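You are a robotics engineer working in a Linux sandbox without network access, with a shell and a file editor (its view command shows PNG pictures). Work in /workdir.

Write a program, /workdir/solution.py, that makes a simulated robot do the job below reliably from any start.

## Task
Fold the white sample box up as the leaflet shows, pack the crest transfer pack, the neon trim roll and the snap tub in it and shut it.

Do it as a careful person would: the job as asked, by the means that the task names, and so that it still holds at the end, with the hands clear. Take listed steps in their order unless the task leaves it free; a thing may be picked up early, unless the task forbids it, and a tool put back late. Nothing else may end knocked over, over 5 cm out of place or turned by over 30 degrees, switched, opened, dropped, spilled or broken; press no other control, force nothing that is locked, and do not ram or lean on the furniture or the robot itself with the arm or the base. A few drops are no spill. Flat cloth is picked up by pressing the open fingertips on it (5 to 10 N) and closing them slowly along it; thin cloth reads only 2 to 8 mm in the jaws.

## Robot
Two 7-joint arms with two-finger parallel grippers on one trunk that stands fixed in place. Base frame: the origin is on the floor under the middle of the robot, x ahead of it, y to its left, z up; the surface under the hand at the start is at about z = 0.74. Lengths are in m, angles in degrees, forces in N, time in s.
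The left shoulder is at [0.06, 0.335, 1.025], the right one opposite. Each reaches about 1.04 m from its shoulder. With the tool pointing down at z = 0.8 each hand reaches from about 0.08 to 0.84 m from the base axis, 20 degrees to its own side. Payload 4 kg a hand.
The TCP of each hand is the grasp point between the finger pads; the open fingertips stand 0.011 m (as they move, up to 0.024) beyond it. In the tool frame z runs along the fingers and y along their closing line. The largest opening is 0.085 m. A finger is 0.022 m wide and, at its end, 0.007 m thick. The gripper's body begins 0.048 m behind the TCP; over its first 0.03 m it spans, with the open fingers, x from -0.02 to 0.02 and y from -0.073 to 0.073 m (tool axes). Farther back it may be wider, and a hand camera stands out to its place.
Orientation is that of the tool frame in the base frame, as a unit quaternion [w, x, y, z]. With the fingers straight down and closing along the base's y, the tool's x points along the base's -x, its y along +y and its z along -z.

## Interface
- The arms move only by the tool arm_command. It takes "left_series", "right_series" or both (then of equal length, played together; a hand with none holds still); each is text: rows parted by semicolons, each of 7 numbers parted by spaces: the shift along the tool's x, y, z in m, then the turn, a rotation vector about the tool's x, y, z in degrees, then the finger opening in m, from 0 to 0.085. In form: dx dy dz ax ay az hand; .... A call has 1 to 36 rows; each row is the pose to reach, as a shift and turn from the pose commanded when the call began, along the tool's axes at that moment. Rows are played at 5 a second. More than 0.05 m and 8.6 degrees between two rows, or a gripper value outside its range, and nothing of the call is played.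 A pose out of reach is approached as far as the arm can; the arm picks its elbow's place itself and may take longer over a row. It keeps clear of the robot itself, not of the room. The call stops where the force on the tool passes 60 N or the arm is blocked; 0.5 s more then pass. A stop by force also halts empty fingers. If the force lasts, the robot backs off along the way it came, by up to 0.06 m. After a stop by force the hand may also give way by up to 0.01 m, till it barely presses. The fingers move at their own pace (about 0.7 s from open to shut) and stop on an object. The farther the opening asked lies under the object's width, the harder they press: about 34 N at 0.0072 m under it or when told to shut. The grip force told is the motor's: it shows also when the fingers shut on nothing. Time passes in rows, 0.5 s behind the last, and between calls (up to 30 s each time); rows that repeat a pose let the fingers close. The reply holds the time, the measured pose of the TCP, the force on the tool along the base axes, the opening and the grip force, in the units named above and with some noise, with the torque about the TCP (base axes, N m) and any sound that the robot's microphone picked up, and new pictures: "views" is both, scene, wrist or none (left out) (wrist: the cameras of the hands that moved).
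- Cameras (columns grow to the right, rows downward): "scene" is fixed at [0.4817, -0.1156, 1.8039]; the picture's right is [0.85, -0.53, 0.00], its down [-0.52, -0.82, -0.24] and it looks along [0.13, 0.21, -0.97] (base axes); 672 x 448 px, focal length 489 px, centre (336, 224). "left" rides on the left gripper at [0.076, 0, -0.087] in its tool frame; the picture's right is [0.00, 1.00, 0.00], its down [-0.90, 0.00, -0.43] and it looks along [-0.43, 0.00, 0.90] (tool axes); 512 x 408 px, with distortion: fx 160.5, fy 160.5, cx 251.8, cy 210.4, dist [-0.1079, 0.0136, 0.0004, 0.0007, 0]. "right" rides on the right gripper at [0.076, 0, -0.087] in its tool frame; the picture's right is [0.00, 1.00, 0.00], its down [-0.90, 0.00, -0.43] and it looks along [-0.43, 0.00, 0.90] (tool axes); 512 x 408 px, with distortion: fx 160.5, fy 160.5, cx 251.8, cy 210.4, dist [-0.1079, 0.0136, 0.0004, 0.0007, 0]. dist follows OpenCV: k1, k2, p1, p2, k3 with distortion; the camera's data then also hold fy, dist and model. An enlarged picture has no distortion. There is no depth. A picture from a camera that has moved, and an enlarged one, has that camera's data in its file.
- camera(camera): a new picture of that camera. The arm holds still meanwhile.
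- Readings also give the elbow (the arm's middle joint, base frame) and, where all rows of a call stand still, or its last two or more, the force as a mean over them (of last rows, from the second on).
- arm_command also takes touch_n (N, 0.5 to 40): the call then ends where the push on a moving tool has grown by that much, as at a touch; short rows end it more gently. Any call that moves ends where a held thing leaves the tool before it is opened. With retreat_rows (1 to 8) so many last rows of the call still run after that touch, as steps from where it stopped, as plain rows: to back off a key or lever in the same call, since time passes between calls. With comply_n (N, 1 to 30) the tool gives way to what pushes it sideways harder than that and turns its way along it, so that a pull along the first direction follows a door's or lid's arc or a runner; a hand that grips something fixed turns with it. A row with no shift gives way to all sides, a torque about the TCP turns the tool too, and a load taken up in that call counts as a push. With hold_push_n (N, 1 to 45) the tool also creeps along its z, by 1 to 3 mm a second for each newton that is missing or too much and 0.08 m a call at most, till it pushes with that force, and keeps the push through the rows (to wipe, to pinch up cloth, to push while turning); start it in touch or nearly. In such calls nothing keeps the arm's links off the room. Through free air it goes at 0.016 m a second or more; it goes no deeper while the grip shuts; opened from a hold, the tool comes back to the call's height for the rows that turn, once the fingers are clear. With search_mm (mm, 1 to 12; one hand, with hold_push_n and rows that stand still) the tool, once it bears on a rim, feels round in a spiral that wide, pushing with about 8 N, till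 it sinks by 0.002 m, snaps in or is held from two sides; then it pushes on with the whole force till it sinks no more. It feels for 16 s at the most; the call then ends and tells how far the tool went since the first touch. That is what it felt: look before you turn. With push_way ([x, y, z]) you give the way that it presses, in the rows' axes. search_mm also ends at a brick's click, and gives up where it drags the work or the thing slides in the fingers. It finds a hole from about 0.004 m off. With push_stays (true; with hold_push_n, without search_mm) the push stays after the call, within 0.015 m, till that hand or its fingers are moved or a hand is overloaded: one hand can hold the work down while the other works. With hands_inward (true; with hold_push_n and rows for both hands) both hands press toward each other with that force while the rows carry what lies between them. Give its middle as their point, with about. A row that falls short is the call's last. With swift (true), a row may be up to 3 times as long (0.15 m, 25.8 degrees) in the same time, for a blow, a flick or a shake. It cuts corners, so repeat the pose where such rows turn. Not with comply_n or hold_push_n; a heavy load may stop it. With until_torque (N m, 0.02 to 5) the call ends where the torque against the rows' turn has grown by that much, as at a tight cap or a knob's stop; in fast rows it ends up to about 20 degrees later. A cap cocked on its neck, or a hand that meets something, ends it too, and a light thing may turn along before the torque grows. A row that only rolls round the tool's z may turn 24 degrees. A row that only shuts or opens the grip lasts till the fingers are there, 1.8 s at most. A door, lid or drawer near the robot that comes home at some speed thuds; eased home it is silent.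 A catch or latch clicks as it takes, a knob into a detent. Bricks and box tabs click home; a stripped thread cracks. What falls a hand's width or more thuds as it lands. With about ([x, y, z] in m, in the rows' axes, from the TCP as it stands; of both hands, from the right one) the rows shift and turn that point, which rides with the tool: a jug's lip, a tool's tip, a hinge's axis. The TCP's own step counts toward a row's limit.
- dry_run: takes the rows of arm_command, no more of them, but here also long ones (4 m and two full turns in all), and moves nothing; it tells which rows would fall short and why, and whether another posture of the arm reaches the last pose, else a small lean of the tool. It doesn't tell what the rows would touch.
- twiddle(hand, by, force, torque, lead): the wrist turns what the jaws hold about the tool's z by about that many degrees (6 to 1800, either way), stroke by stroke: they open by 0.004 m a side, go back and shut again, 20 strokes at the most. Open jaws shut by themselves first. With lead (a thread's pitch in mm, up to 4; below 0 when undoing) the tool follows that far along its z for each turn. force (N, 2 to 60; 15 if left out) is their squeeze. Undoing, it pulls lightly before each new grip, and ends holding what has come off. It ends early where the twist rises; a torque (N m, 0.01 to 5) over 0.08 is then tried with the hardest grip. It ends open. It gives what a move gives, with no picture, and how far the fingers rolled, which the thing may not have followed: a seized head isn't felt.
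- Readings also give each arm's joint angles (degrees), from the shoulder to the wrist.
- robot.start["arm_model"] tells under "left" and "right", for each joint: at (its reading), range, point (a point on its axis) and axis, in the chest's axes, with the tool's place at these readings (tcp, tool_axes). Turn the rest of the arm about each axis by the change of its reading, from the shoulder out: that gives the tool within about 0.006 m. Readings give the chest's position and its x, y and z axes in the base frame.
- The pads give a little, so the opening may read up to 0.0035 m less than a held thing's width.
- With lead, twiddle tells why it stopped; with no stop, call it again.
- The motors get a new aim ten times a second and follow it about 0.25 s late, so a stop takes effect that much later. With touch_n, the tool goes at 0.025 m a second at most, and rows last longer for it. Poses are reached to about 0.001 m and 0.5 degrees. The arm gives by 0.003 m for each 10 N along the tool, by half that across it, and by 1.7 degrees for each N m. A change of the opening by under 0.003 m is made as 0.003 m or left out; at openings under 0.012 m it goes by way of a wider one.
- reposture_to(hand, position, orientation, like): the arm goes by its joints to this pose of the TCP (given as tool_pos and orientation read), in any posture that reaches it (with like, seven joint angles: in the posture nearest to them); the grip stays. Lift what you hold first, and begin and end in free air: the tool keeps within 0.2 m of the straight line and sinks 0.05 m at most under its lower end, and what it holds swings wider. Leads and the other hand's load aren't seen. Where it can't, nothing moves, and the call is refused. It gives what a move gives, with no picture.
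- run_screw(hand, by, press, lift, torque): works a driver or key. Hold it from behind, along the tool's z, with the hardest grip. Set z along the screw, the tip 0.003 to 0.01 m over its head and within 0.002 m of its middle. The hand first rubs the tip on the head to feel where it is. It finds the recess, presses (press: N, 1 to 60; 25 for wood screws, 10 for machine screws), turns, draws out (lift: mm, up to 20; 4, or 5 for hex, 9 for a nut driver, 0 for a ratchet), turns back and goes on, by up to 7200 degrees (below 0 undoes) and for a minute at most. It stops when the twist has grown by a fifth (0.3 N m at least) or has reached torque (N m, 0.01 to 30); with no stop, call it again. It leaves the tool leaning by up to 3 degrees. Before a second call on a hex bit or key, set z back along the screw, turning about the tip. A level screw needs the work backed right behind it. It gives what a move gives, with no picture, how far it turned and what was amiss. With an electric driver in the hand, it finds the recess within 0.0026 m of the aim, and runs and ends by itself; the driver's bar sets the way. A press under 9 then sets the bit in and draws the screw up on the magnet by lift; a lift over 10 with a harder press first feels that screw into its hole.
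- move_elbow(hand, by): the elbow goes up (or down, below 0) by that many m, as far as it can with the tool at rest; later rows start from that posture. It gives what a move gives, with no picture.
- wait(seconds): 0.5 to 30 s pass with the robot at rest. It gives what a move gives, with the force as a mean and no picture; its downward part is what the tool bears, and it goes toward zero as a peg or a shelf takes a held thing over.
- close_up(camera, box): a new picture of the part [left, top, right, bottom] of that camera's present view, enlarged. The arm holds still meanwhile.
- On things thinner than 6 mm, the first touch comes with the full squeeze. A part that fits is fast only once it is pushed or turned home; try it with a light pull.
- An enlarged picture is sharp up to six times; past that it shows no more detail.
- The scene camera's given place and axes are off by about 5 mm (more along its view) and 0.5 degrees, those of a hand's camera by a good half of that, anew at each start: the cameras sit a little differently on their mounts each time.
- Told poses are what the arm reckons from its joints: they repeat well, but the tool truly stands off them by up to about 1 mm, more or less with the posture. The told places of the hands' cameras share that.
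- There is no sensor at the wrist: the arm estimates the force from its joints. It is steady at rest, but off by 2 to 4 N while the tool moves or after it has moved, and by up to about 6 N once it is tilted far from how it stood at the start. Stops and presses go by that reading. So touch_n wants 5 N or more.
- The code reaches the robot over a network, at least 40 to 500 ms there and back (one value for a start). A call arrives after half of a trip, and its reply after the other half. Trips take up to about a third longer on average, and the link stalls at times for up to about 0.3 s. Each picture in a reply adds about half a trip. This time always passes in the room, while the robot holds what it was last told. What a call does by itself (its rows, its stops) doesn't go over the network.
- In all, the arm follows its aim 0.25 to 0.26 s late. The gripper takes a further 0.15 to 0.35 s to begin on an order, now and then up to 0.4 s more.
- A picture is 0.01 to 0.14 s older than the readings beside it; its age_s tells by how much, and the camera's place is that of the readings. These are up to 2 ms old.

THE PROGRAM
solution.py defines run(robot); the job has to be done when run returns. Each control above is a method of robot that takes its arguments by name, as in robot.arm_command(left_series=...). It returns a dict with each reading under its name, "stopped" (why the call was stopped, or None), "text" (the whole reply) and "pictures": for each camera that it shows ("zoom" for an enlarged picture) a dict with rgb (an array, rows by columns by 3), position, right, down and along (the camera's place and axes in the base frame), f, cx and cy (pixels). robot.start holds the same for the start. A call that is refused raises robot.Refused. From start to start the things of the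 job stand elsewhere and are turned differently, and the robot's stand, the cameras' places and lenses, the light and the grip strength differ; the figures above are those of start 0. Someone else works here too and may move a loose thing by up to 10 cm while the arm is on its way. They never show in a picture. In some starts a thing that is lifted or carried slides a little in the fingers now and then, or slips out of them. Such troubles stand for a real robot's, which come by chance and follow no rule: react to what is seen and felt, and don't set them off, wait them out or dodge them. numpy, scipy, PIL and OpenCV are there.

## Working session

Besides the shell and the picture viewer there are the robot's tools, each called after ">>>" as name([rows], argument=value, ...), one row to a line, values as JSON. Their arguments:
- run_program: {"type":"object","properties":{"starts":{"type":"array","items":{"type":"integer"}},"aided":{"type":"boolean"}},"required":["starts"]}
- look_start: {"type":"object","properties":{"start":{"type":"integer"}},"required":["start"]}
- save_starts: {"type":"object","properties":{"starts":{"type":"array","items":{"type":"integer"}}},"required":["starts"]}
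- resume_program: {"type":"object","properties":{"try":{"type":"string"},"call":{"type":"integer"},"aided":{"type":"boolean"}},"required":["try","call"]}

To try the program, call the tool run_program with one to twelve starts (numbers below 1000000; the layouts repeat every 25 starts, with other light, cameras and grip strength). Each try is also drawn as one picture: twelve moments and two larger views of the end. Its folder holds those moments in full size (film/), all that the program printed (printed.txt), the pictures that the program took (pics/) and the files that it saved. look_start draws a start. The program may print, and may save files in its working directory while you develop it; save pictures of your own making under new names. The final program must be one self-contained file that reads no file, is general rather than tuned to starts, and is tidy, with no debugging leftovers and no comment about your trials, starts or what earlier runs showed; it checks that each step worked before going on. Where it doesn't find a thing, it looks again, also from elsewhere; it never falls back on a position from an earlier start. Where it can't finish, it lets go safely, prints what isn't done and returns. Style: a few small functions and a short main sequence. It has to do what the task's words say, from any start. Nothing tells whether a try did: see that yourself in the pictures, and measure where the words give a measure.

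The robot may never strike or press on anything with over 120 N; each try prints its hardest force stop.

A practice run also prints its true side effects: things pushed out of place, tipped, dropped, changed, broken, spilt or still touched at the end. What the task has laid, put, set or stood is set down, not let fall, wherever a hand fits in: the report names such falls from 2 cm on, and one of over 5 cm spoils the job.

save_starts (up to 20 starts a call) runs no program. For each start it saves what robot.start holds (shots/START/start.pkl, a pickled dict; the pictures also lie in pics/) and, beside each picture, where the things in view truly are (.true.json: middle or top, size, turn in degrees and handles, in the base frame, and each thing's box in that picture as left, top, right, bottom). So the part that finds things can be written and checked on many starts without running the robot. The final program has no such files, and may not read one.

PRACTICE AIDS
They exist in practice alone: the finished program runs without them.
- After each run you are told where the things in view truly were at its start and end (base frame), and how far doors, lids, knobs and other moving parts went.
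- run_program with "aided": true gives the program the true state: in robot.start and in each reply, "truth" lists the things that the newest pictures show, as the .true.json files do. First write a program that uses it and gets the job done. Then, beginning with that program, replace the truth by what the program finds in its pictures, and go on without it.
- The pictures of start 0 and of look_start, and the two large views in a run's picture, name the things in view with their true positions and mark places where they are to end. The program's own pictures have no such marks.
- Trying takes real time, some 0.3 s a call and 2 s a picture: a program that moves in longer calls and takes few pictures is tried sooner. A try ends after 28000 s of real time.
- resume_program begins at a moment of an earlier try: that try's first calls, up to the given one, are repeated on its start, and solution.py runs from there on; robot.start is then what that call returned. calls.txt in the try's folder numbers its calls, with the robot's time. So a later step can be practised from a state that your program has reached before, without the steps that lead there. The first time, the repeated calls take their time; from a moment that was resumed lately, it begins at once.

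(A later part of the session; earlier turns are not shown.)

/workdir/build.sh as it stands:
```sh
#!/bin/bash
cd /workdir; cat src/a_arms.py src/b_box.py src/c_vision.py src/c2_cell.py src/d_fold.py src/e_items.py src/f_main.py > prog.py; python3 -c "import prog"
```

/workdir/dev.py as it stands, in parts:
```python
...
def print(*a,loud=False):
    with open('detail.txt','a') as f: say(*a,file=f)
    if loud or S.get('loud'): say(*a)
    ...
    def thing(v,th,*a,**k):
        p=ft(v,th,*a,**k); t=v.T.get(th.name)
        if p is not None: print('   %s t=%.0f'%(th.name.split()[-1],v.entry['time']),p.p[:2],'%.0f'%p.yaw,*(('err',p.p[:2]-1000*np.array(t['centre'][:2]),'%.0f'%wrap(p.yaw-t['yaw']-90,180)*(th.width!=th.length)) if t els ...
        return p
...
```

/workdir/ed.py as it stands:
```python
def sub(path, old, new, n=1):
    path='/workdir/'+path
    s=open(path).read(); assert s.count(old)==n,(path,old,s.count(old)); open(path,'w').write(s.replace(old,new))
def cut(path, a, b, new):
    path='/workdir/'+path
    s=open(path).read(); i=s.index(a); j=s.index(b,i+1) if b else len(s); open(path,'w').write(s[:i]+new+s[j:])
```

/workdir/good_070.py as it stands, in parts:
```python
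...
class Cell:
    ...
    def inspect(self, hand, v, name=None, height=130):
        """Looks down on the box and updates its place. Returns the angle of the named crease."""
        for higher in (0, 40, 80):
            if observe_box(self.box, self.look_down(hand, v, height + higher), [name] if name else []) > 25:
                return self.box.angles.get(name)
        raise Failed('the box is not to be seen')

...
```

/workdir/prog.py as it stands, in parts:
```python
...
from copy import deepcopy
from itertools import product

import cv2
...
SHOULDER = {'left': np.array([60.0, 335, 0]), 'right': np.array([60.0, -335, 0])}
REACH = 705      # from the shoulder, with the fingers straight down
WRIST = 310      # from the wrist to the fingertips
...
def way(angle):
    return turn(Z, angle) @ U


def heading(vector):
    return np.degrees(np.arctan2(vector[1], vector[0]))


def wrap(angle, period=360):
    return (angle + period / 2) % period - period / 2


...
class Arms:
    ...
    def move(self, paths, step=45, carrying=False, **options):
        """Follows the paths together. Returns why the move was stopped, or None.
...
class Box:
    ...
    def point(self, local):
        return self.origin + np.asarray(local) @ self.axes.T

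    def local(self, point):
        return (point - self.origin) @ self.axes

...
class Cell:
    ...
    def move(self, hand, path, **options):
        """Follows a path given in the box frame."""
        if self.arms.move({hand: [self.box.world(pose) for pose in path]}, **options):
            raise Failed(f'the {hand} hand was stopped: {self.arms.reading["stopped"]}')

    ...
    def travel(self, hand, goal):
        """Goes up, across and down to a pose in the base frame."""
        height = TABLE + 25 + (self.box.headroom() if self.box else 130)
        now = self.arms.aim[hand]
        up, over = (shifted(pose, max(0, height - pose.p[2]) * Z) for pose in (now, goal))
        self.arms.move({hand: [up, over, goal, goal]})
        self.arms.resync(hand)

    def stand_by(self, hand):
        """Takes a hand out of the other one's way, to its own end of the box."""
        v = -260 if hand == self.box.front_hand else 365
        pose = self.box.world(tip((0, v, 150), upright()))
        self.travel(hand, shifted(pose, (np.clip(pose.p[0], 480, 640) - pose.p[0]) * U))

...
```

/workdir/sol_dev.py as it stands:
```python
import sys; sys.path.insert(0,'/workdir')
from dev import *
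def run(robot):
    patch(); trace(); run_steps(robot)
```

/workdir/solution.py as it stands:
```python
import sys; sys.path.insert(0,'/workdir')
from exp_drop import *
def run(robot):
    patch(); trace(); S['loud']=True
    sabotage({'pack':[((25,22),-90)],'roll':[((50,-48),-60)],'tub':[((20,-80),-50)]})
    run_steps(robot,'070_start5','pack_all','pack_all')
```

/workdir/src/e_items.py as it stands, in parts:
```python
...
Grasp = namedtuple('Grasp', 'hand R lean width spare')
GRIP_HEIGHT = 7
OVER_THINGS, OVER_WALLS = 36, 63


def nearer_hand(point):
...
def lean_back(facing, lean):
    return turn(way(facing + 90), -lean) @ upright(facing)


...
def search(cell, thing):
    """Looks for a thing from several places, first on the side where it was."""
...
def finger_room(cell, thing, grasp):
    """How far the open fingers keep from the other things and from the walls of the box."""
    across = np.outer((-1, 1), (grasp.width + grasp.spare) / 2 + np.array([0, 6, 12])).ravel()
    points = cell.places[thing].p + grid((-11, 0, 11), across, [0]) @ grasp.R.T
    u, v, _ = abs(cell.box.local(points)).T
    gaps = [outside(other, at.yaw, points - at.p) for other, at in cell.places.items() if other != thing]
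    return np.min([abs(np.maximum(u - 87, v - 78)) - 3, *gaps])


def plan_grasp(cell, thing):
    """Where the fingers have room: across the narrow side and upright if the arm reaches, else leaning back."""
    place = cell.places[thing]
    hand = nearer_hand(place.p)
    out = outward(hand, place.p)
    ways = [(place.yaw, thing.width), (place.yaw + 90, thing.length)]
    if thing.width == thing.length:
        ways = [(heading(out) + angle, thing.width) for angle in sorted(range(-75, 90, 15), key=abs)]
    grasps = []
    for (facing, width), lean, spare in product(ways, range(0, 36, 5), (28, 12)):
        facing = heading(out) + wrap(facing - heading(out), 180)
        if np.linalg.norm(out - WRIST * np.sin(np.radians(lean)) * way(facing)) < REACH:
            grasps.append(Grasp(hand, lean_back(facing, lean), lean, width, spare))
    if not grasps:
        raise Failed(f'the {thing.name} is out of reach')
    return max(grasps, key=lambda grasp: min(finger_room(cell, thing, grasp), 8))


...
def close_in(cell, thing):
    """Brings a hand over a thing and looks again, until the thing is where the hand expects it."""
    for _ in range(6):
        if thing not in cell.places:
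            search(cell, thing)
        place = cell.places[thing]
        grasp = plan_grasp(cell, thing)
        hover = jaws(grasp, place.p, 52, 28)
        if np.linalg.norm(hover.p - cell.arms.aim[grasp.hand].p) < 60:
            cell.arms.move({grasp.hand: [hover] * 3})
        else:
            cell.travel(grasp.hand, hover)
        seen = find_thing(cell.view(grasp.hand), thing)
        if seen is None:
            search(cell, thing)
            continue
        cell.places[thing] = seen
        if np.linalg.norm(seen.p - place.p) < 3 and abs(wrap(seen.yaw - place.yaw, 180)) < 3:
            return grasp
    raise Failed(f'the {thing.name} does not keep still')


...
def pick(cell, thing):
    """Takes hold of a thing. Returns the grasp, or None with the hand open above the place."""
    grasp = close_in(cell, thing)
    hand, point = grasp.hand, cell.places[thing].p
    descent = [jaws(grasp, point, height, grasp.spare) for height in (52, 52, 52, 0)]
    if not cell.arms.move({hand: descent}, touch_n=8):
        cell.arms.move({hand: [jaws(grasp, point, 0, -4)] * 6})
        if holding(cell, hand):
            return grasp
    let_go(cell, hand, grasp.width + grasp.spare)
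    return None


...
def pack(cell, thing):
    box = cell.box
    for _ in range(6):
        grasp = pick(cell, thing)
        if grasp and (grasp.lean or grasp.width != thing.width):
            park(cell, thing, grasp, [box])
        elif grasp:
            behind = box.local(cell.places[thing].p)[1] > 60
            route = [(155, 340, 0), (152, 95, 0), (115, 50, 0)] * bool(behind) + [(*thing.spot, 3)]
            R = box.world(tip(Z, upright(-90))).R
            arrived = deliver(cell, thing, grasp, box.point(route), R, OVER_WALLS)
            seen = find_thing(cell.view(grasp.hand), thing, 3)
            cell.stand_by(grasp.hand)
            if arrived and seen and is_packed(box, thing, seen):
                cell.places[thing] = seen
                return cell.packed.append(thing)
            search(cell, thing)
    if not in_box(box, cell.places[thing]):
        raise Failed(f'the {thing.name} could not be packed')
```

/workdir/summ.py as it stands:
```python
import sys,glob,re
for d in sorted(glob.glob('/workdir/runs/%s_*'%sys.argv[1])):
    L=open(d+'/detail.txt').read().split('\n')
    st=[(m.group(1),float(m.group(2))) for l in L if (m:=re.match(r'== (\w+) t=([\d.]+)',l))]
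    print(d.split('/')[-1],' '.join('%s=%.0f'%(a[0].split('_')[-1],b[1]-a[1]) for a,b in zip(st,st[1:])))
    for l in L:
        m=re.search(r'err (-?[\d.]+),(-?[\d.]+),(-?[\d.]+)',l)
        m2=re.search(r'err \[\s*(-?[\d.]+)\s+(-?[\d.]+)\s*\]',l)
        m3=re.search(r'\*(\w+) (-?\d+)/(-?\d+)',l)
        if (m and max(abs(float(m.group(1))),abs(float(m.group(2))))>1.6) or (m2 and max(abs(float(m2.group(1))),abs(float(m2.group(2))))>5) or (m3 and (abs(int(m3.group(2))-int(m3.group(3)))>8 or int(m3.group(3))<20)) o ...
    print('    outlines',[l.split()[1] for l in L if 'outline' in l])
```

View /workdir/view/m0.png

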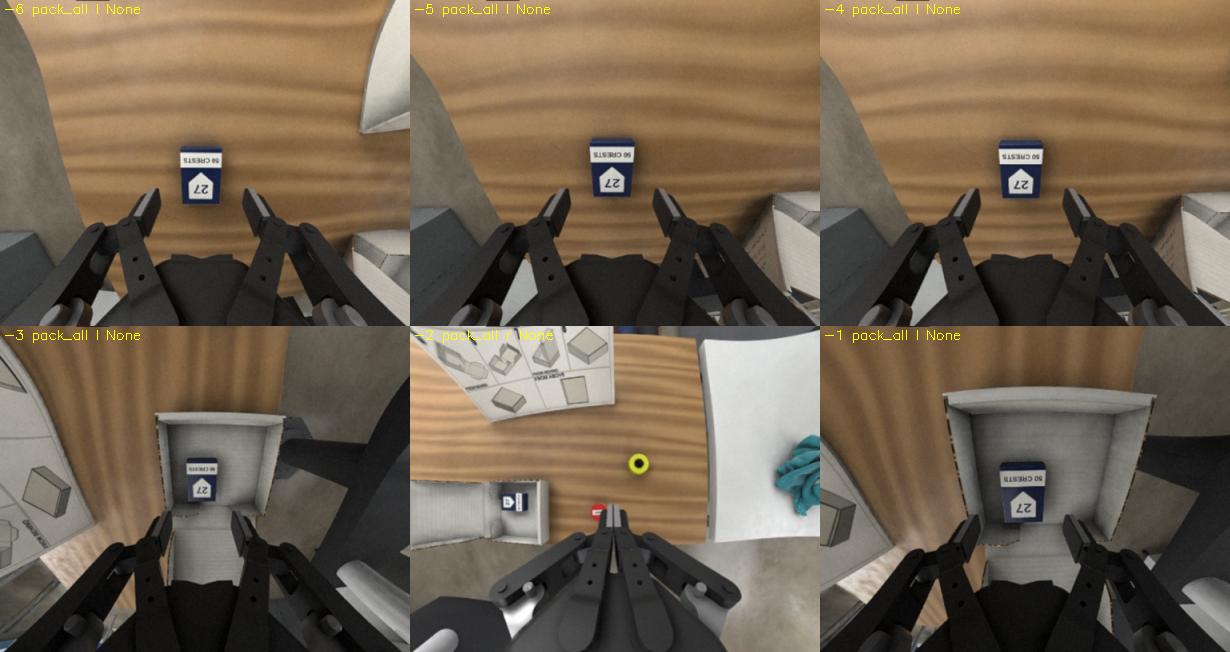

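```bash
cd /workdir && python3 - <<'EOF'
from ed import *
f='src/e_items.py'
sub(f,"""        else:
            cell.travel(grasp.hand, hover)
""","""        else:
            for other in set(SHOULDER) - {grasp.hand}:
                if np.linalg.norm(hover.p - cell.arms.aim[other].p) < 200:
                    cell.stand_by(other)
            cell.travel(grasp.hand, hover)
""")
sub(f,"""            behind = box.local(cell.places[thing].p)[1] > 60
            route = [(155, 340, 0), (152, 95, 0), (115, 50, 0)] * bool(behind) + [(*thing.spot, 3)]
""","""            v = box.local(cell.places[thing].p)[1]
            route = [point for point in ROUND_THE_LID if point[1] < v] + [(*thing.spot, 3)]
""")
sub(f,"OVER_THINGS, OVER_WALLS = 36, 63\n","OVER_THINGS, OVER_WALLS = 36, 63\nROUND_THE_LID = [(155, 340, 0), (152, 95, 0), (118, 55, 0)]\n")
EOF
./build.sh; sed -i "s/; S\['loud'\]=True//" solution.py
```

```text
(no output)
```

>>> resume_program(try="runs/070_start5", call=189, aided=true)

```text
start 5: the program ran to its end; ended at 634 s after 93 calls; force stops 0; side effects: sample trim was dropped, not set down; neon trim roll was let fall 6 cm into its place; picture: runs/072_start5/film.png
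truly, at the start (base frame, m): white sample box middle [0.605, -0.087, 0.741], turned -14.0 degrees; crest transfer pack middle [0.805, 0.371, 0.751], turned 87.0 degrees; white sample box inside top [0.606, -0.085, 0.743], turned -14.0 degrees; neon trim roll middle [0.701, -0.373, 0.752], turned -72.0 degrees; snap tub middle [0.568, -0.292, 0.755], turned 94.0 degrees; white sample box inner wall middle [0.567, -0.242, 0.741], turned to 0.0 degrees (shut 90.0, open 0.0); white sample box left front ear middle [0.472, -0.165, 0.741], turned to -0.0 degrees (shut 90.0, open 0.0); white sample box wall top middle [0.573, -0.216, 0.741], turned to -0.0 degrees (shut 90.0, open 0.0); white sample box front wall middle [0.58, -0.19, 0.741], turned to -0.0 degrees (shut 90.0, open 0.0); white sample box left lid wing middle [0.558, 0.14, 0.741], turned to 0.0 degrees (shut 90.0, open 0.0); white sample box left back ear middle [0.523, 0.042, 0.741], turned to 0.0 degrees (shut 90.0, open 0.0); white sample box left side middle [0.498, -0.061, 0.741], turned to 0.0 degrees (shut 90.0, open 0.0); white sample box right front ear middle [0.687, -0.218, 0.741], turned to -0.0 degrees (shut 90.0, open 0.0); white sample box lid middle [0.655, 0.113, 0.741], turned to 0.0 degrees (shut 90.0, open 0.0); white sample box back wall middle [0.631, 0.016, 0.741], turned to -0.0 degrees (shut 90.0, open 0.0); white sample box lid flap middle [0.678, 0.206, 0.741], turned to 0.0 degrees (shut 90.0, open 0.0)
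truly, at the end (base frame, m): white sample box middle [0.664, -0.159, 0.741], turned -3.0 degrees; crest transfer pack middle [0.621, -0.158, 0.754], turned -2.0 degrees; white sample box inside top [0.664, -0.157, 0.743], turned -3.0 degrees; neon trim roll middle [0.701, -0.202, 0.755], turned -120.0 degrees; snap tub middle [0.567, -0.263, 0.755], turned 94.0 degrees; white sample box wall top middle [0.66, -0.237, 0.79], turned to 87.5 degrees (shut 90.0, open 0.0); white sample box inner wall middle [0.66, -0.233, 0.766], turned to 91.7 degrees (shut 90.0, open 0.0); white sample box front wall middle [0.66, -0.24, 0.766], turned to 89.4 degrees (shut 90.0, open 0.0); white sample box right side middle [0.75, -0.163, 0.766], turned to 89.4 degrees (shut 90.0, open 0.0); white sample box right back ear middle [0.727, -0.082, 0.766], turned to 87.9 degrees (shut 90.0, open 0.0); white sample box left side middle [0.577, -0.154, 0.766], turned to 89.4 degrees (shut 90.0, open 0.0); white sample box left back ear middle [0.608, -0.077, 0.766], turned to 88.8 degrees (shut 90.0, open 0.0); white sample box back wall middle [0.669, -0.057, 0.755], turned to 33.7 degrees (shut 90.0, open 0.0); white sample box right lid wing middle [0.754, 0.012, 0.83], turned to 90.3 degrees (shut 90.0, open 0.0); white sample box lid middle [0.673, 0.024, 0.814], turned to 2.6 degrees (shut 90.0, open 0.0); white sample box left lid wing middle [0.591, 0.02, 0.83], turned to 91.5 degrees (shut 90.0, open 0.0)
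truly, parts that move: white sample box inner wall turns from 90 (shut) to 0 (open) degrees: 0 at the start, 0 to 91.8 on the way, 91.7 at the end; white sample box left front ear turns from 90 (shut) to 0 (open) degrees: -0 at the start, -0 to -0 on the way, -0 at the end; white sample box wall top turns from 90 (shut) to 0 (open) degrees: -0 at the start, -0 to 90.7 on the way, 87.5 at the end; white sample box front wall turns from 90 (shut) to 0 (open) degrees: -0 at the start, -0 to 89.9 on the way, 89.4 at the end; white sample box left lid wing turns from 90 (shut) to 0 (open) degrees: 0 at the start, 0 to 91.6 on the way, 91.5 at the end; white sample box left back ear turns from 90 (shut) to 0 (open) degrees: 0 at the start, 0 to 89.1 on the way, 88.8 at the end; white sample box left side turns from 90 (shut) to 0 (open) degrees: 0 at the start, 0 to 89.4 on the way, 89.4 at the end; white sample box right front ear turns from 90 (shut) to 0 (open) degrees: -0 at the start, -0 to -0 on the way, -0 at the end
FAILED t=634 ['pack_all:1206', 'pack:1123'] Failed('the neon trim roll could not be packed')
```

```bash
cd /workdir && sed -n '/DROP/,$p' runs/072_start5/detail.txt | cut -c1-120
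```

```text
   DROP pack (25, 22)
   TRUE MOVE crest transfer pack [729. 370. 751.] -> [594.   0. 754.] tilt 0
   pack t=515 [593.8   0.6] 92 err [-0.2  0.6] -0
   pack t=522 [595.9   4.6] 92 err [1.9 4.6] -0
   roll t=522 [ 703.2 -373.5] 0 err [ 2.2 -0.5] 
   tub t=522 [ 569.3 -260.8] 0 err [2.3 2.2] 
   grasp l -88 (0, 52, 12) room 11.7
   pack t=530 [594.    1.3] 92 err [0.  1.3] -0
   grasp l -88 (0, 52, 12) room 13.6
   pack t=532 [594.    1.3] 92 err [0.  1.3] -0
   TRUE MOVE crest transfer pack [594.   0. 754.] -> [530. -25. 754.] tilt 0
   pack t=546 [529.3 -23.4] 88 err [-0.7  1.6] -0
   grasp r -3 (0, 54, 28) room 115.3
   roll t=554 [ 701.3 -372.1] 0 err [0.3 0.9] 
   DROP roll (50, -48)
   TRUE MOVE neon trim roll [ 701. -373.  752.] -> [615. -71. 755.] tilt 0
   roll t=568 [613.3 -66.2] 0 err [-1.7  4.8] 
   roll t=574 [617.3 -52.8] 0 err [ 2.3 18.2] 
   tub t=574 [ 570.  -260.8] 0 err [3.  2.2] 
   grasp r 27 (35, 54, 12) room 2.5
   roll t=581 [615.9 -70.7] 0 err [0.9 0.3] 
   grasp r -5 (35, 54, 28) room 5.5
   roll t=584 [615.9 -70.7] 0 err [0.9 0.3] 
   t=599.2 ['deliver'] stopped in row 5 (right hand): the force on the tool changed by as muc 
   grasp r 11 (0, 54, 28) room 53.1
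   TRUE MOVE crest transfer pack [530. -25. 754.] -> [ 619. -158.  754.] tilt 0
   TRUE MOVE neon trim roll [615. -71. 755.] -> [ 699. -203.  755.] tilt 0
   roll t=604 [ 697.3 -202.7] 0 err [-1.7  0.3] 
   grasp r 12 (0, 54, 28) room 42.4
   roll t=606 [ 697.3 -203.4] 0 err [-1.7 -0.4] 
   t=609.1 ['pick'] stopped in row 5 (right hand): the force on the tool changed by as muc 
   grasp r 12 (0, 54, 28) room 43.1
   roll t=613 [ 698.7 -202.7] 0 err [-1.3  0.3] 
   t=615.9 ['pick'] stopped in row 5 (right hand): the force on the tool changed by as muc 
   grasp r 12 (0, 54, 28) room 42.4
   RESYNC t=620 right [-0.8  0.2 -2.1] 0.7
   roll t=620 [ 698.  -202.7] 0 err [-2.  -0.7] 
   t=623.8 ['pick'] stopped in row 5 (right hand): the force on the tool changed by as muc 
   grasp r 12 (0, 54, 28) room 42.4
   RESYNC t=628 right [-0.7 -0.5 -1.1] 0.7
   roll t=628 [ 699.4 -202. ] 0 err [-1.6  0. ] 
   t=631.1 ['pick'] stopped in row 5 (right hand): the force on the tool changed by as muc 
FAILED t=634 ['pack_all:1206', 'pack:1123'] Failed('the neon trim roll could not be packed')
```

```bash
cd /workdir && python3 - <<'EOF'
from ed import *
f='src/e_items.py'
sub(f,"(grasp.width + grasp.spare) / 2 + np.array([0, 6, 12])).ravel()","grasp.width / 2 + np.linspace(0, grasp.spare / 2 + 12, 7)).ravel()")
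cut(f,"    grasps = []\n","    if not grasps","""    grasps = []
    for facing, width in ways:
        facing = heading(out) + wrap(facing - heading(out), 180)
        leans = [a for a in range(0, 36, 5) if np.linalg.norm(out - WRIST * way(a)[1] * way(facing)) < REACH]
        grasps += [Grasp(hand, lean_back(facing, a), a, width, spare) for a in leans[:1] for spare in (28, 12)]
""")
sub('src/a_arms.py',"from itertools import product\n","")
sub(f,"    if not cell.arms.move({hand: descent}, touch_n=8):","    if finger_room(cell, thing, grasp) > 0 and not cell.arms.move({hand: descent}, touch_n=8):")
EOF
./build.sh; grep -n product prog.py
```

```text
(no output)
```

>>> resume_program(try="runs/070_start5", call=189, aided=true)

```text
start 5: the program ran to its end; ended at 695 s after 134 calls; force stops 0; side effects: neon trim roll was let fall 4 cm into its place; picture: runs/073_start5/film.png
truly, at the start (base frame, m): white sample box middle [0.605, -0.087, 0.741], turned -14.0 degrees; crest transfer pack middle [0.805, 0.371, 0.751], turned 87.0 degrees; white sample box inside top [0.606, -0.085, 0.743], turned -14.0 degrees; neon trim roll middle [0.701, -0.373, 0.752], turned -72.0 degrees; snap tub middle [0.568, -0.292, 0.755], turned 94.0 degrees; white sample box inner wall middle [0.567, -0.242, 0.741], turned to 0.0 degrees (shut 90.0, open 0.0); white sample box left front ear middle [0.472, -0.165, 0.741], turned to -0.0 degrees (shut 90.0, open 0.0); white sample box wall top middle [0.573, -0.216, 0.741], turned to -0.0 degrees (shut 90.0, open 0.0); white sample box front wall middle [0.58, -0.19, 0.741], turned to -0.0 degrees (shut 90.0, open 0.0); white sample box left lid wing middle [0.558, 0.14, 0.741], turned to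 0.0 degrees (shut 90.0, open 0.0); white sample box left back ear middle [0.523, 0.042, 0.741], turned to 0.0 degrees (shut 90.0, open 0.0); white sample box left side middle [0.498, -0.061, 0.741], turned to 0.0 degrees (shut 90.0, open 0.0); white sample box right front ear middle [0.687, -0.218, 0.741], turned to -0.0 degrees (shut 90.0, open 0.0); white sample box lid middle [0.655, 0.113, 0.741], turned to 0.0 degrees (shut 90.0, open 0.0); white sample box back wall middle [0.631, 0.016, 0.741], turned to -0.0 degrees (shut 90.0, open 0.0); white sample box lid flap middle [0.678, 0.206, 0.741], turned to 0.0 degrees (shut 90.0, open 0.0)
truly, at the end (base frame, m): white sample box middle [0.57, 0.0, 0.741], turned -2.0 degrees; crest transfer pack middle [0.532, -0.002, 0.754], turned -2.0 degrees; white sample box inside top [0.57, 0.002, 0.743], turned -2.0 degrees; neon trim roll middle [0.617, -0.047, 0.755], turned -133.0 degrees; snap tub middle [0.604, 0.011, 0.758], turned 83.0 degrees; white sample box lid flap middle [0.576, 0.238, 0.887], turned to 50.0 degrees (shut 90.0, open 0.0); white sample box lid middle [0.575, 0.179, 0.819], turned to 3.5 degrees (shut 90.0, open 0.0); white sample box left lid wing middle [0.493, 0.172, 0.835], turned to 91.6 degrees (shut 90.0, open 0.0); white sample box right lid wing middle [0.656, 0.168, 0.835], turned to 90.5 degrees (shut 90.0, open 0.0); white sample box wall top middle [0.568, -0.079, 0.789], turned to 90.6 degrees (shut 90.0, open 0.0); white sample box front wall middle [0.568, -0.082, 0.766], turned to 89.4 degrees (shut 90.0, open 0.0); white sample box inner wall middle [0.568, -0.075, 0.766], turned to 88.5 degrees (shut 90.0, open 0.0); white sample box back wall middle [0.573, 0.101,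 0.756], turned to 36.2 degrees (shut 90.0, open 0.0); white sample box left back ear middle [0.512, 0.08, 0.766], turned to 89.0 degrees (shut 90.0, open 0.0); white sample box right back ear middle [0.632, 0.078, 0.766], turned to 88.0 degrees (shut 90.0, open 0.0); white sample box right side middle [0.657, -0.002, 0.766], turned to 89.3 degrees (shut 90.0, open 0.0)
truly, parts that move: white sample box inner wall turns from 90 (shut) to 0 (open) degrees: 0 at the start, 0 to 88.5 on the way, 88.5 at the end; white sample box left front ear turns from 90 (shut) to 0 (open) degrees: -0 at the start, -0 to -0 on the way, -0 at the end; white sample box wall top turns from 90 (shut) to 0 (open) degrees: -0 at the start, -0 to 90.7 on the way, 90.6 at the end; white sample box front wall turns from 90 (shut) to 0 (open) degrees: -0 at the start, -0 to 89.4 on the way, 89.4 at the end; white sample box left lid wing turns from 90 (shut) to 0 (open) degrees: 0 at the start, 0 to 91.6 on the way, 91.6 at the end; white sample box left back ear turns from 90 (shut) to 0 (open) degrees: 0 at the start, 0 to 89.1 on the way, 89 at the end; white sample box left side turns from 90 (shut) to 0 (open) degrees: 0 at the start, 0 to 89.3 on the way, 89.3 at the end; white sample box right front ear turns from 90 (shut) to 0 (open) degrees: -0 at the start, -0 to 89.6 on the way, 89.6 at the end
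DONE t=694
```

```bash
cd /workdir && sed -n '/DROP roll/,$p' runs/073_start5/detail.txt | cut -c1-120
```

```text
   DROP roll (50, -48)
   TRUE MOVE neon trim roll [ 701. -373.  752.] -> [614. -72. 755.] tilt 0
   roll t=568 [612.6 -66.7] 0 err [-1.4  5.3] 
   roll t=575 [616.6 -52.1] 0 err [ 2.6 19.9] 
   tub t=575 [ 570.  -260.1] 0 err [3.  2.9] 
   grasp r 27 (0, 54, 12) room 2.3
   roll t=581 [611.4 -73.3] 0 err [-2.6 -1.3] 
   grasp r -5 (0, 54, 28) room -1.6
   roll t=584 [611.9 -70.7] 0 err [-2.1  1.3] 
   grasp r -19 (0, 54, 28) room -1.5
   roll t=591 [611.9 -69.5] 0 err [-2.1  2.5] 
   grasp r 86 (0, 54, 28) room -2.0
   roll t=600 [615.2 -74.7] 0 err [ 1.2 -2.7] 
   grasp r -20 (0, 54, 28) room -1.6
   roll t=604 [612.1 -70.2] 0 err [-1.9  1.8] 
   grasp r 86 (0, 54, 28) room -1.8
   roll t=609 [614.5 -74.7] 0 err [ 0.5 -2.7] 
   grasp r 70 (0, 54, 28) room -1.4
   roll t=612 [614.  -73.3] 0 err [ 0.  -1.3] 
   grasp r -5 (0, 54, 28) room -1.7
   roll t=619 [611.2 -70.7] 0 err [-2.8  1.3] 
   grasp r -19 (0, 54, 28) room -1.5
   roll t=621 [612.6 -70.2] 0 err [-1.4  1.8] 
   grasp r 41 (0, 54, 28) room -1.8
   roll t=628 [612.6 -73.3] 0 err [-1.4 -1.3] 
   grasp r -5 (0, 54, 28) room -1.6
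   roll t=631 [611.2 -70. ] 0 err [-2.8  2. ] 
   grasp r -19 (0, 54, 28) room -2.2
   roll t=633 [611.9 -70. ] 0 err [-2.1  2. ] 
   grasp r 8 (0, 48, 28) room 104.0
   tub t=640 [ 567.9 -262.7] 0 err [0.9 0.3] 
   grasp r 8 (0, 48, 28) room 106.6
   tub t=642 [ 568.6 -262.7] 0 err [1.6 0.3] 
   DROP tub (20, -80)
   TRUE MOVE snap tub [ 567. -263.  755.] -> [ 585. -105.  806.] tilt 0
   tub t=654 [574.  -90.9] 0 err [-11.   14.1] 
   tub t=660 [580.6 -72.1] 0 err [-4.4 32.9] 
   grasp r -3 (0, 48, 28) room -1.8
   TRUE MOVE crest transfer pack [528. -27. 754.] -> [532.  -2. 754.] tilt 0
   TRUE MOVE neon trim roll [614. -72. 755.] -> [617. -47. 755.] tilt 0
   TRUE MOVE snap tub [ 585. -105.  806.] -> [ 491. -185.  762.] tilt 24
   tub t=666 [ 512.6 -192.8] 0 err [21.6 -7.8] 
   grasp r 17 (0, 48, 28) room 37.3
   TRUE MOVE snap tub [ 491. -185.  762.] -> [ 474. -190.  755.] tilt 0
   tub t=671 [ 475.2 -188.8] 0 err [1.2 1.2] 
   grasp r 19 (0, 48, 28) room 33.8
   tub t=673 [ 475.2 -188.8] 0 err [1.2 1.2] 
   TRUE MOVE snap tub [ 474. -190.  755.] -> [604.  11. 758.] tilt 0
   tub t=689 [604.6  11.9] 0 err [0.6 0.9] 
DONE t=694
```

```bash
cd /workdir && python3 - <<'EOF'
from ed import *
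f='src/e_items.py'
sub(f,"""                return cell.packed.append(thing)
            search(cell, thing)
""","""                return cell.packed.append(thing)
            cell.inspect(box.front_hand, -10, height=170)
            cell.stand_by(box.front_hand)
            search(cell, thing)
""")
sub('summ.py',"    for l in L:\n","    for l in L[next(i for i,l in enumerate(L+['place_blank']) if 'place_blank' in l):]:\n")
sub('summ.py',">1.6)",">2.1)")
sub('summ.py'," or 'reach' in l "," or 'reach' in l and 'close_in' not in l or 'FAILED' in l ")
sub('summ.py',"    print('    outlines'","    t=''.join(l+'\\n' for l in L); mid=t[t.find('== fold_sides'):t.find('== pack_all')]\n    for l in mid.split('\\n'):\n        if 'TRUE MOVE' in l: print(l)\n    print('    outlines'")
EOF
./build.sh; cp sol_dev.py solution.py
```

```text
(no output)
```

>>> run_program(starts=[39,41,42,43,35,26,27,28,29,33,38,40], aided=true)

```text
start 39: the program ran to its end; ended at 670 s after 287 calls; force stops 0; side effects: none; picture: runs/074_start39/film.png
truly, at the start (base frame, m): white sample box middle [0.606, -0.034, 0.741], turned -27.0 degrees; crest transfer pack middle [0.766, 0.347, 0.751], turned -150.0 degrees; white sample box inside top [0.606, -0.033, 0.743], turned -27.0 degrees; neon trim roll middle [0.674, -0.323, 0.752], turned 136.0 degrees; snap tub middle [0.779, -0.311, 0.755], turned -48.0 degrees; white sample box left back ear middle [0.555, 0.109, 0.741], turned to 0.0 degrees (shut 90.0, open 0.0); white sample box left side middle [0.507, 0.016, 0.741], turned to 0.0 degrees (shut 90.0, open 0.0); white sample box left lid wing middle [0.612, 0.198, 0.741], turned to 0.0 degrees (shut 90.0, open 0.0); white sample box back wall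 middle [0.654, 0.06, 0.741], turned to -0.0 degrees (shut 90.0, open 0.0); white sample box lid middle [0.7, 0.149, 0.741], turned to 0.0 degrees (shut 90.0, open 0.0); white sample box left front ear middle [0.458, -0.08, 0.741], turned to -0.0 degrees (shut 90.0, open 0.0); white sample box inner wall middle [0.533, -0.177, 0.741], turned to 0.0 degrees (shut 90.0, open 0.0); white sample box wall top middle [0.545, -0.153, 0.741], turned to -0.0 degrees (shut 90.0, open 0.0); white sample box lid flap middle [0.743, 0.235, 0.741], turned to 0.0 degrees (shut 90.0, open 0.0); white sample box front wall middle [0.557, -0.129, 0.741], turned to -0.0 degrees (shut 90.0, open 0.0); white sample box right back ear middle [0.752, 0.009, 0.741], turned to 0.0 degrees (shut 90.0, open 0.0)
truly, at the end (base frame, m): white sample box inside top [0.551, -0.055, 0.743], turned -1.0 degrees; white sample box wall top middle [0.55, -0.135, 0.789], turned to 90.7 degrees (shut 90.0, open 0.0); white sample box front wall middle [0.55, -0.138, 0.766], turned to 89.4 degrees (shut 90.0, open 0.0); white sample box inner wall middle [0.55, -0.131, 0.766], turned to 88.5 degrees (shut 90.0, open 0.0); white sample box lid flap middle [0.55, -0.127, 0.77], turned to 87.0 degrees (shut 90.0, open 0.0); white sample box lid middle [0.551, -0.05, 0.789], turned to 92.6 degrees (shut 90.0, open 0.0); white sample box left lid wing middle [0.47, -0.051, 0.771], turned to 92.1 degrees (shut 90.0, open 0.0); white sample box right side middle [0.638, -0.058, 0.766], turned to 89.3 degrees (shut 90.0, open 0.0); white sample box left side middle [0.465, -0.055, 0.766], turned to 89.3 degrees (shut 90.0, open 0.0); white sample box back wall middle [0.553, 0.026, 0.766], turned to 87.4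 degrees (shut 90.0, open 0.0); white sample box right back ear middle [0.613, 0.021, 0.766], turned to 89.4 degrees (shut 90.0, open 0.0); leaflet middle [0.944, 0.138, 0.873], turned -95.0 degrees
truly, parts that move: white sample box left back ear turns from 90 (shut) to 0 (open) degrees: 0 at the start, -27.9 to 150.6 on the way, 89.4 at the end; white sample box left side turns from 90 (shut) to 0 (open) degrees: 0 at the start, -0.2 to 146.6 on the way, 89.3 at the end; white sample box left lid wing turns from 90 (shut) to 0 (open) degrees: 0 at the start, 0 to 156.2 on the way, 92.1 at the end; white sample box back wall turns from 90 (shut) to 0 (open) degrees: -0 at the start, -0.1 to 90.5 on the way, 87.4 at the end; white sample box lid turns from 90 (shut) to 0 (open) degrees: 0 at the start, -0.1 to 92.6 on the way, 92.6 at the end; white sample box left front ear turns from 90 (shut) to 0 (open) degrees: -0 at the start, -27.9 to 154.7 on the way, 89.6 at the end; white sample box inner wall turns from 90 (shut) to 0 (open) degrees: 0 at the start, 0 to 109.3 on the way, 88.5 at the end; white sample box wall top turns from 90 (shut) to 0 (open) degrees: -0 at the start, -0 to 97.8 on the way, 90.7 at the end
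DONE t=670

start 41: the program ran to its end; ended at 638 s after 290 calls; force stops 0; side effects: none; picture: runs/074_start41/film.png
truly, at the start (base frame, m): white sample box middle [0.677, 0.063, 0.741], turned 20.0 degrees; crest transfer pack middle [0.581, 0.467, 0.751], turned -159.0 degrees; white sample box inside top [0.677, 0.065, 0.743], turned 20.0 degrees; neon trim roll middle [0.728, -0.232, 0.752], turned -121.0 degrees; snap tub middle [0.625, -0.235, 0.755], turned 105.0 degrees; white sample box left lid wing middle [0.512, 0.226, 0.741], turned to 0.0 degrees (shut 90.0, open 0.0); white sample box left back ear middle [0.538, 0.125, 0.741], turned to 0.0 degrees (shut 90.0, open 0.0); white sample box lid middle [0.607, 0.257, 0.741], turned to 0.0 degrees (shut 90.0, open 0.0); white sample box lid flap middle [0.575, 0.348, 0.741], turned to 0.0 degrees (shut 90.0, open 0.0); white sample box back wall middle [0.641, 0.163, 0.741], turned to -0.0 degrees (shut 90.0, open 0.0); white sample box left front ear middle [0.61, -0.075, 0.741], turned to -0.0 degrees (shut 90.0, open 0.0); white sample box right lid wing middle [0.701, 0.294, 0.741], turned to 0.0 degrees (shut 90.0, open 0.0); white sample box left side middle [0.573, 0.026, 0.741], turned to 0.0 degrees (shut 90.0, open 0.0); white sample box right back ear middle [0.745, 0.2, 0.741], turned to 0.0 degrees (shut 90.0, open 0.0); white sample box inner wall middle [0.732, -0.087, 0.741], turned to 0.0 degrees (shut 90.0, open 0.0); white sample box wall top middle [0.722, -0.062, 0.741], turned to -0.0 degrees (shut 90.0, open 0.0)
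truly, at the end (base frame, m): white sample box middle [0.565, -0.047, 0.741], turned 1.0 degrees; white sample box inside top [0.565, -0.045, 0.743], turned 1.0 degrees; white sample box wall top middle [0.567, -0.125, 0.79], turned to 89.2 degrees (shut 90.0, open 0.0); white sample box front wall middle [0.567, -0.128, 0.766], turned to 89.4 degrees (shut 90.0, open 0.0); white sample box inner wall middle [0.567, -0.121, 0.766], turned to 90.0 degrees (shut 90.0, open 0.0); white sample box lid flap middle [0.566, -0.117, 0.771], turned to 87.2 degrees (shut 90.0, open 0.0); white sample box lid middle [0.565, -0.039, 0.79], turned to 92.3 degrees (shut 90.0, open 0.0); white sample box left lid wing middle [0.483, -0.045, 0.771], turned to 91.1 degrees (shut 90.0, open 0.0); white sample box right lid wing middle [0.647, -0.041, 0.771], turned to 90.1 degrees (shut 90.0, open 0.0); white sample box left side middle [0.478, -0.049, 0.766], turned to 89.2 degrees (shut 90.0, open 0.0); white sample box right side middle [0.652, -0.044, 0.766], turned to 89.2 degrees (shut 90.0, open 0.0); white sample box back wall middle [0.563, 0.036, 0.766], turned to 87.3 degrees (shut 90.0, open 0.0); white sample box right back ear middle [0.623, 0.033, 0.766], turned to 89.4 degrees (shut 90.0, open 0.0)
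truly, parts that move: white sample box left lid wing turns from 90 (shut) to 0 (open) degrees: 0 at the start, 0 to 154.7 on the way, 91.1 at the end; white sample box left back ear turns from 90 (shut) to 0 (open) degrees: 0 at the start, -27.9 to 151.7 on the way, 89.4 at the end; white sample box lid turns from 90 (shut) to 0 (open) degrees: 0 at the start, -0.1 to 92.3 on the way, 92.3 at the end; white sample box lid flap turns from 90 (shut) to 0 (open) degrees: 0 at the start, 0 to 97.6 on the way, 87.2 at the end; white sample box back wall turns from 90 (shut) to 0 (open) degrees: -0 at the start, -0.2 to 90.5 on the way, 87.3 at the end; white sample box left front ear turns from 90 (shut) to 0 (open) degrees: -0 at the start, -27.9 to 154.8 on the way, 89.6 at the end; white sample box right lid wing turns from 90 (shut) to 0 (open) degrees: 0 at the start, 0 to 152.8 on the way, 90.1 at the end; white sample box left side turns from 90 (shut) to 0 (open) degrees: 0 at the start, 0 to 146.6 on the way, 89.2 at the end
DONE t=638

start 42: the program ran to its end; ended at 618 s after 276 calls; force stops 0; side effects: none; picture: runs/074_start42/film.png
truly, at the start (base frame, m): white sample box middle [0.664, -0.024, 0.741], turned -2.0 degrees; crest transfer pack middle [0.772, 0.417, 0.751], turned -149.0 degrees; white sample box inside top [0.664, -0.023, 0.743], turned -2.0 degrees; neon trim roll middle [0.628, -0.294, 0.752], turned -126.0 degrees; snap tub middle [0.737, -0.297, 0.755], turned -7.0 degrees; white sample box left back ear middle [0.557, 0.085, 0.741], turned to 0.0 degrees (shut 90.0, open 0.0); white sample box left lid wing middle [0.571, 0.188, 0.741], turned to 0.0 degrees (shut 90.0, open 0.0); white sample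 box left front ear middle [0.55, -0.128, 0.741], turned to -0.0 degrees (shut 90.0, open 0.0); white sample box inner wall middle [0.658, -0.184, 0.741], turned to 0.0 degrees (shut 90.0, open 0.0); white sample box left side middle [0.553, -0.021, 0.741], turned to 0.0 degrees (shut 90.0, open 0.0); white sample box wall top middle [0.659, -0.157, 0.741], turned to -0.0 degrees (shut 90.0, open 0.0); white sample box front wall middle [0.66, -0.13, 0.741], turned to -0.0 degrees (shut 90.0, open 0.0); white sample box back wall middle [0.668, 0.081, 0.741], turned to -0.0 degrees (shut 90.0, open 0.0); white sample box lid middle [0.671, 0.182, 0.741], turned to 0.0 degrees (shut 90.0, open 0.0); white sample box lid flap middle [0.674, 0.278, 0.741], turned to 0.0 degrees (shut 90.0, open 0.0)
truly, at the end (base frame, m): white sample box middle [0.55, -0.032, 0.741], turned 0.0 degrees; white sample box inside top [0.55, -0.031, 0.743], turned 0.0 degrees; white sample box wall top middle [0.551, -0.111, 0.79], turned to 89.7 degrees (shut 90.0, open 0.0); white sample box front wall middle [0.551, -0.114, 0.766], turned to 89.4 degrees (shut 90.0, open 0.0); white sample box lid flap middle [0.55, -0.102, 0.771], turned to 87.2 degrees (shut 90.0, open 0.0); white sample box lid middle [0.55, -0.025, 0.79], turned to 92.4 degrees (shut 90.0, open 0.0); white sample box right lid wing middle [0.632, -0.028, 0.771], turned to 90.3 degrees (shut 90.0, open 0.0); white sample box right side middle [0.637, -0.032, 0.766], turned to 89.2 degrees (shut 90.0, open 0.0); white sample box left side middle [0.463, -0.033, 0.766], turned to 89.2 degrees (shut 90.0, open 0.0); white sample box back wall middle [0.55, 0.05, 0.766], turned to 87.3 degrees (shut 90.0, open 0.0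); white sample box right back ear middle [0.61, 0.047, 0.766], turned to 89.4 degrees (shut 90.0, open 0.0)
truly, parts that move: white sample box left back ear turns from 90 (shut) to 0 (open) degrees: 0 at the start, -27.9 to 151.3 on the way, 89.4 at the end; white sample box left lid wing turns from 90 (shut) to 0 (open) degrees: 0 at the start, -0.2 to 156.7 on the way, 92.2 at the end; white sample box left front ear turns from 90 (shut) to 0 (open) degrees: -0 at the start, -27.9 to 153.7 on the way, 89.6 at the end; white sample box inner wall turns from 90 (shut) to 0 (open) degrees: 0 at the start, 0 to 109.3 on the way, 89.4 at the end; white sample box left side turns from 90 (shut) to 0 (open) degrees: 0 at the start, -0.2 to 146.4 on the way, 89.2 at the end; white sample box wall top turns from 90 (shut) to 0 (open) degrees: -0 at the start, -0 to 97.3 on the way, 89.7 at the end; white sample box front wall turns from 90 (shut) to 0 (open) degrees: -0 at the start, -0 to 90.6 on the way, 89.4 at the end; white sample box back wall turns from 90 (shut) to 0 (open) degrees: -0 at the start, -0.3 to 90.5 on the way, 87.3 at the end
DONE t=618

start 43: the program ran to its end; ended at 640 s after 281 calls; force stops 0; side effects: none; picture: runs/074_start43/film.png
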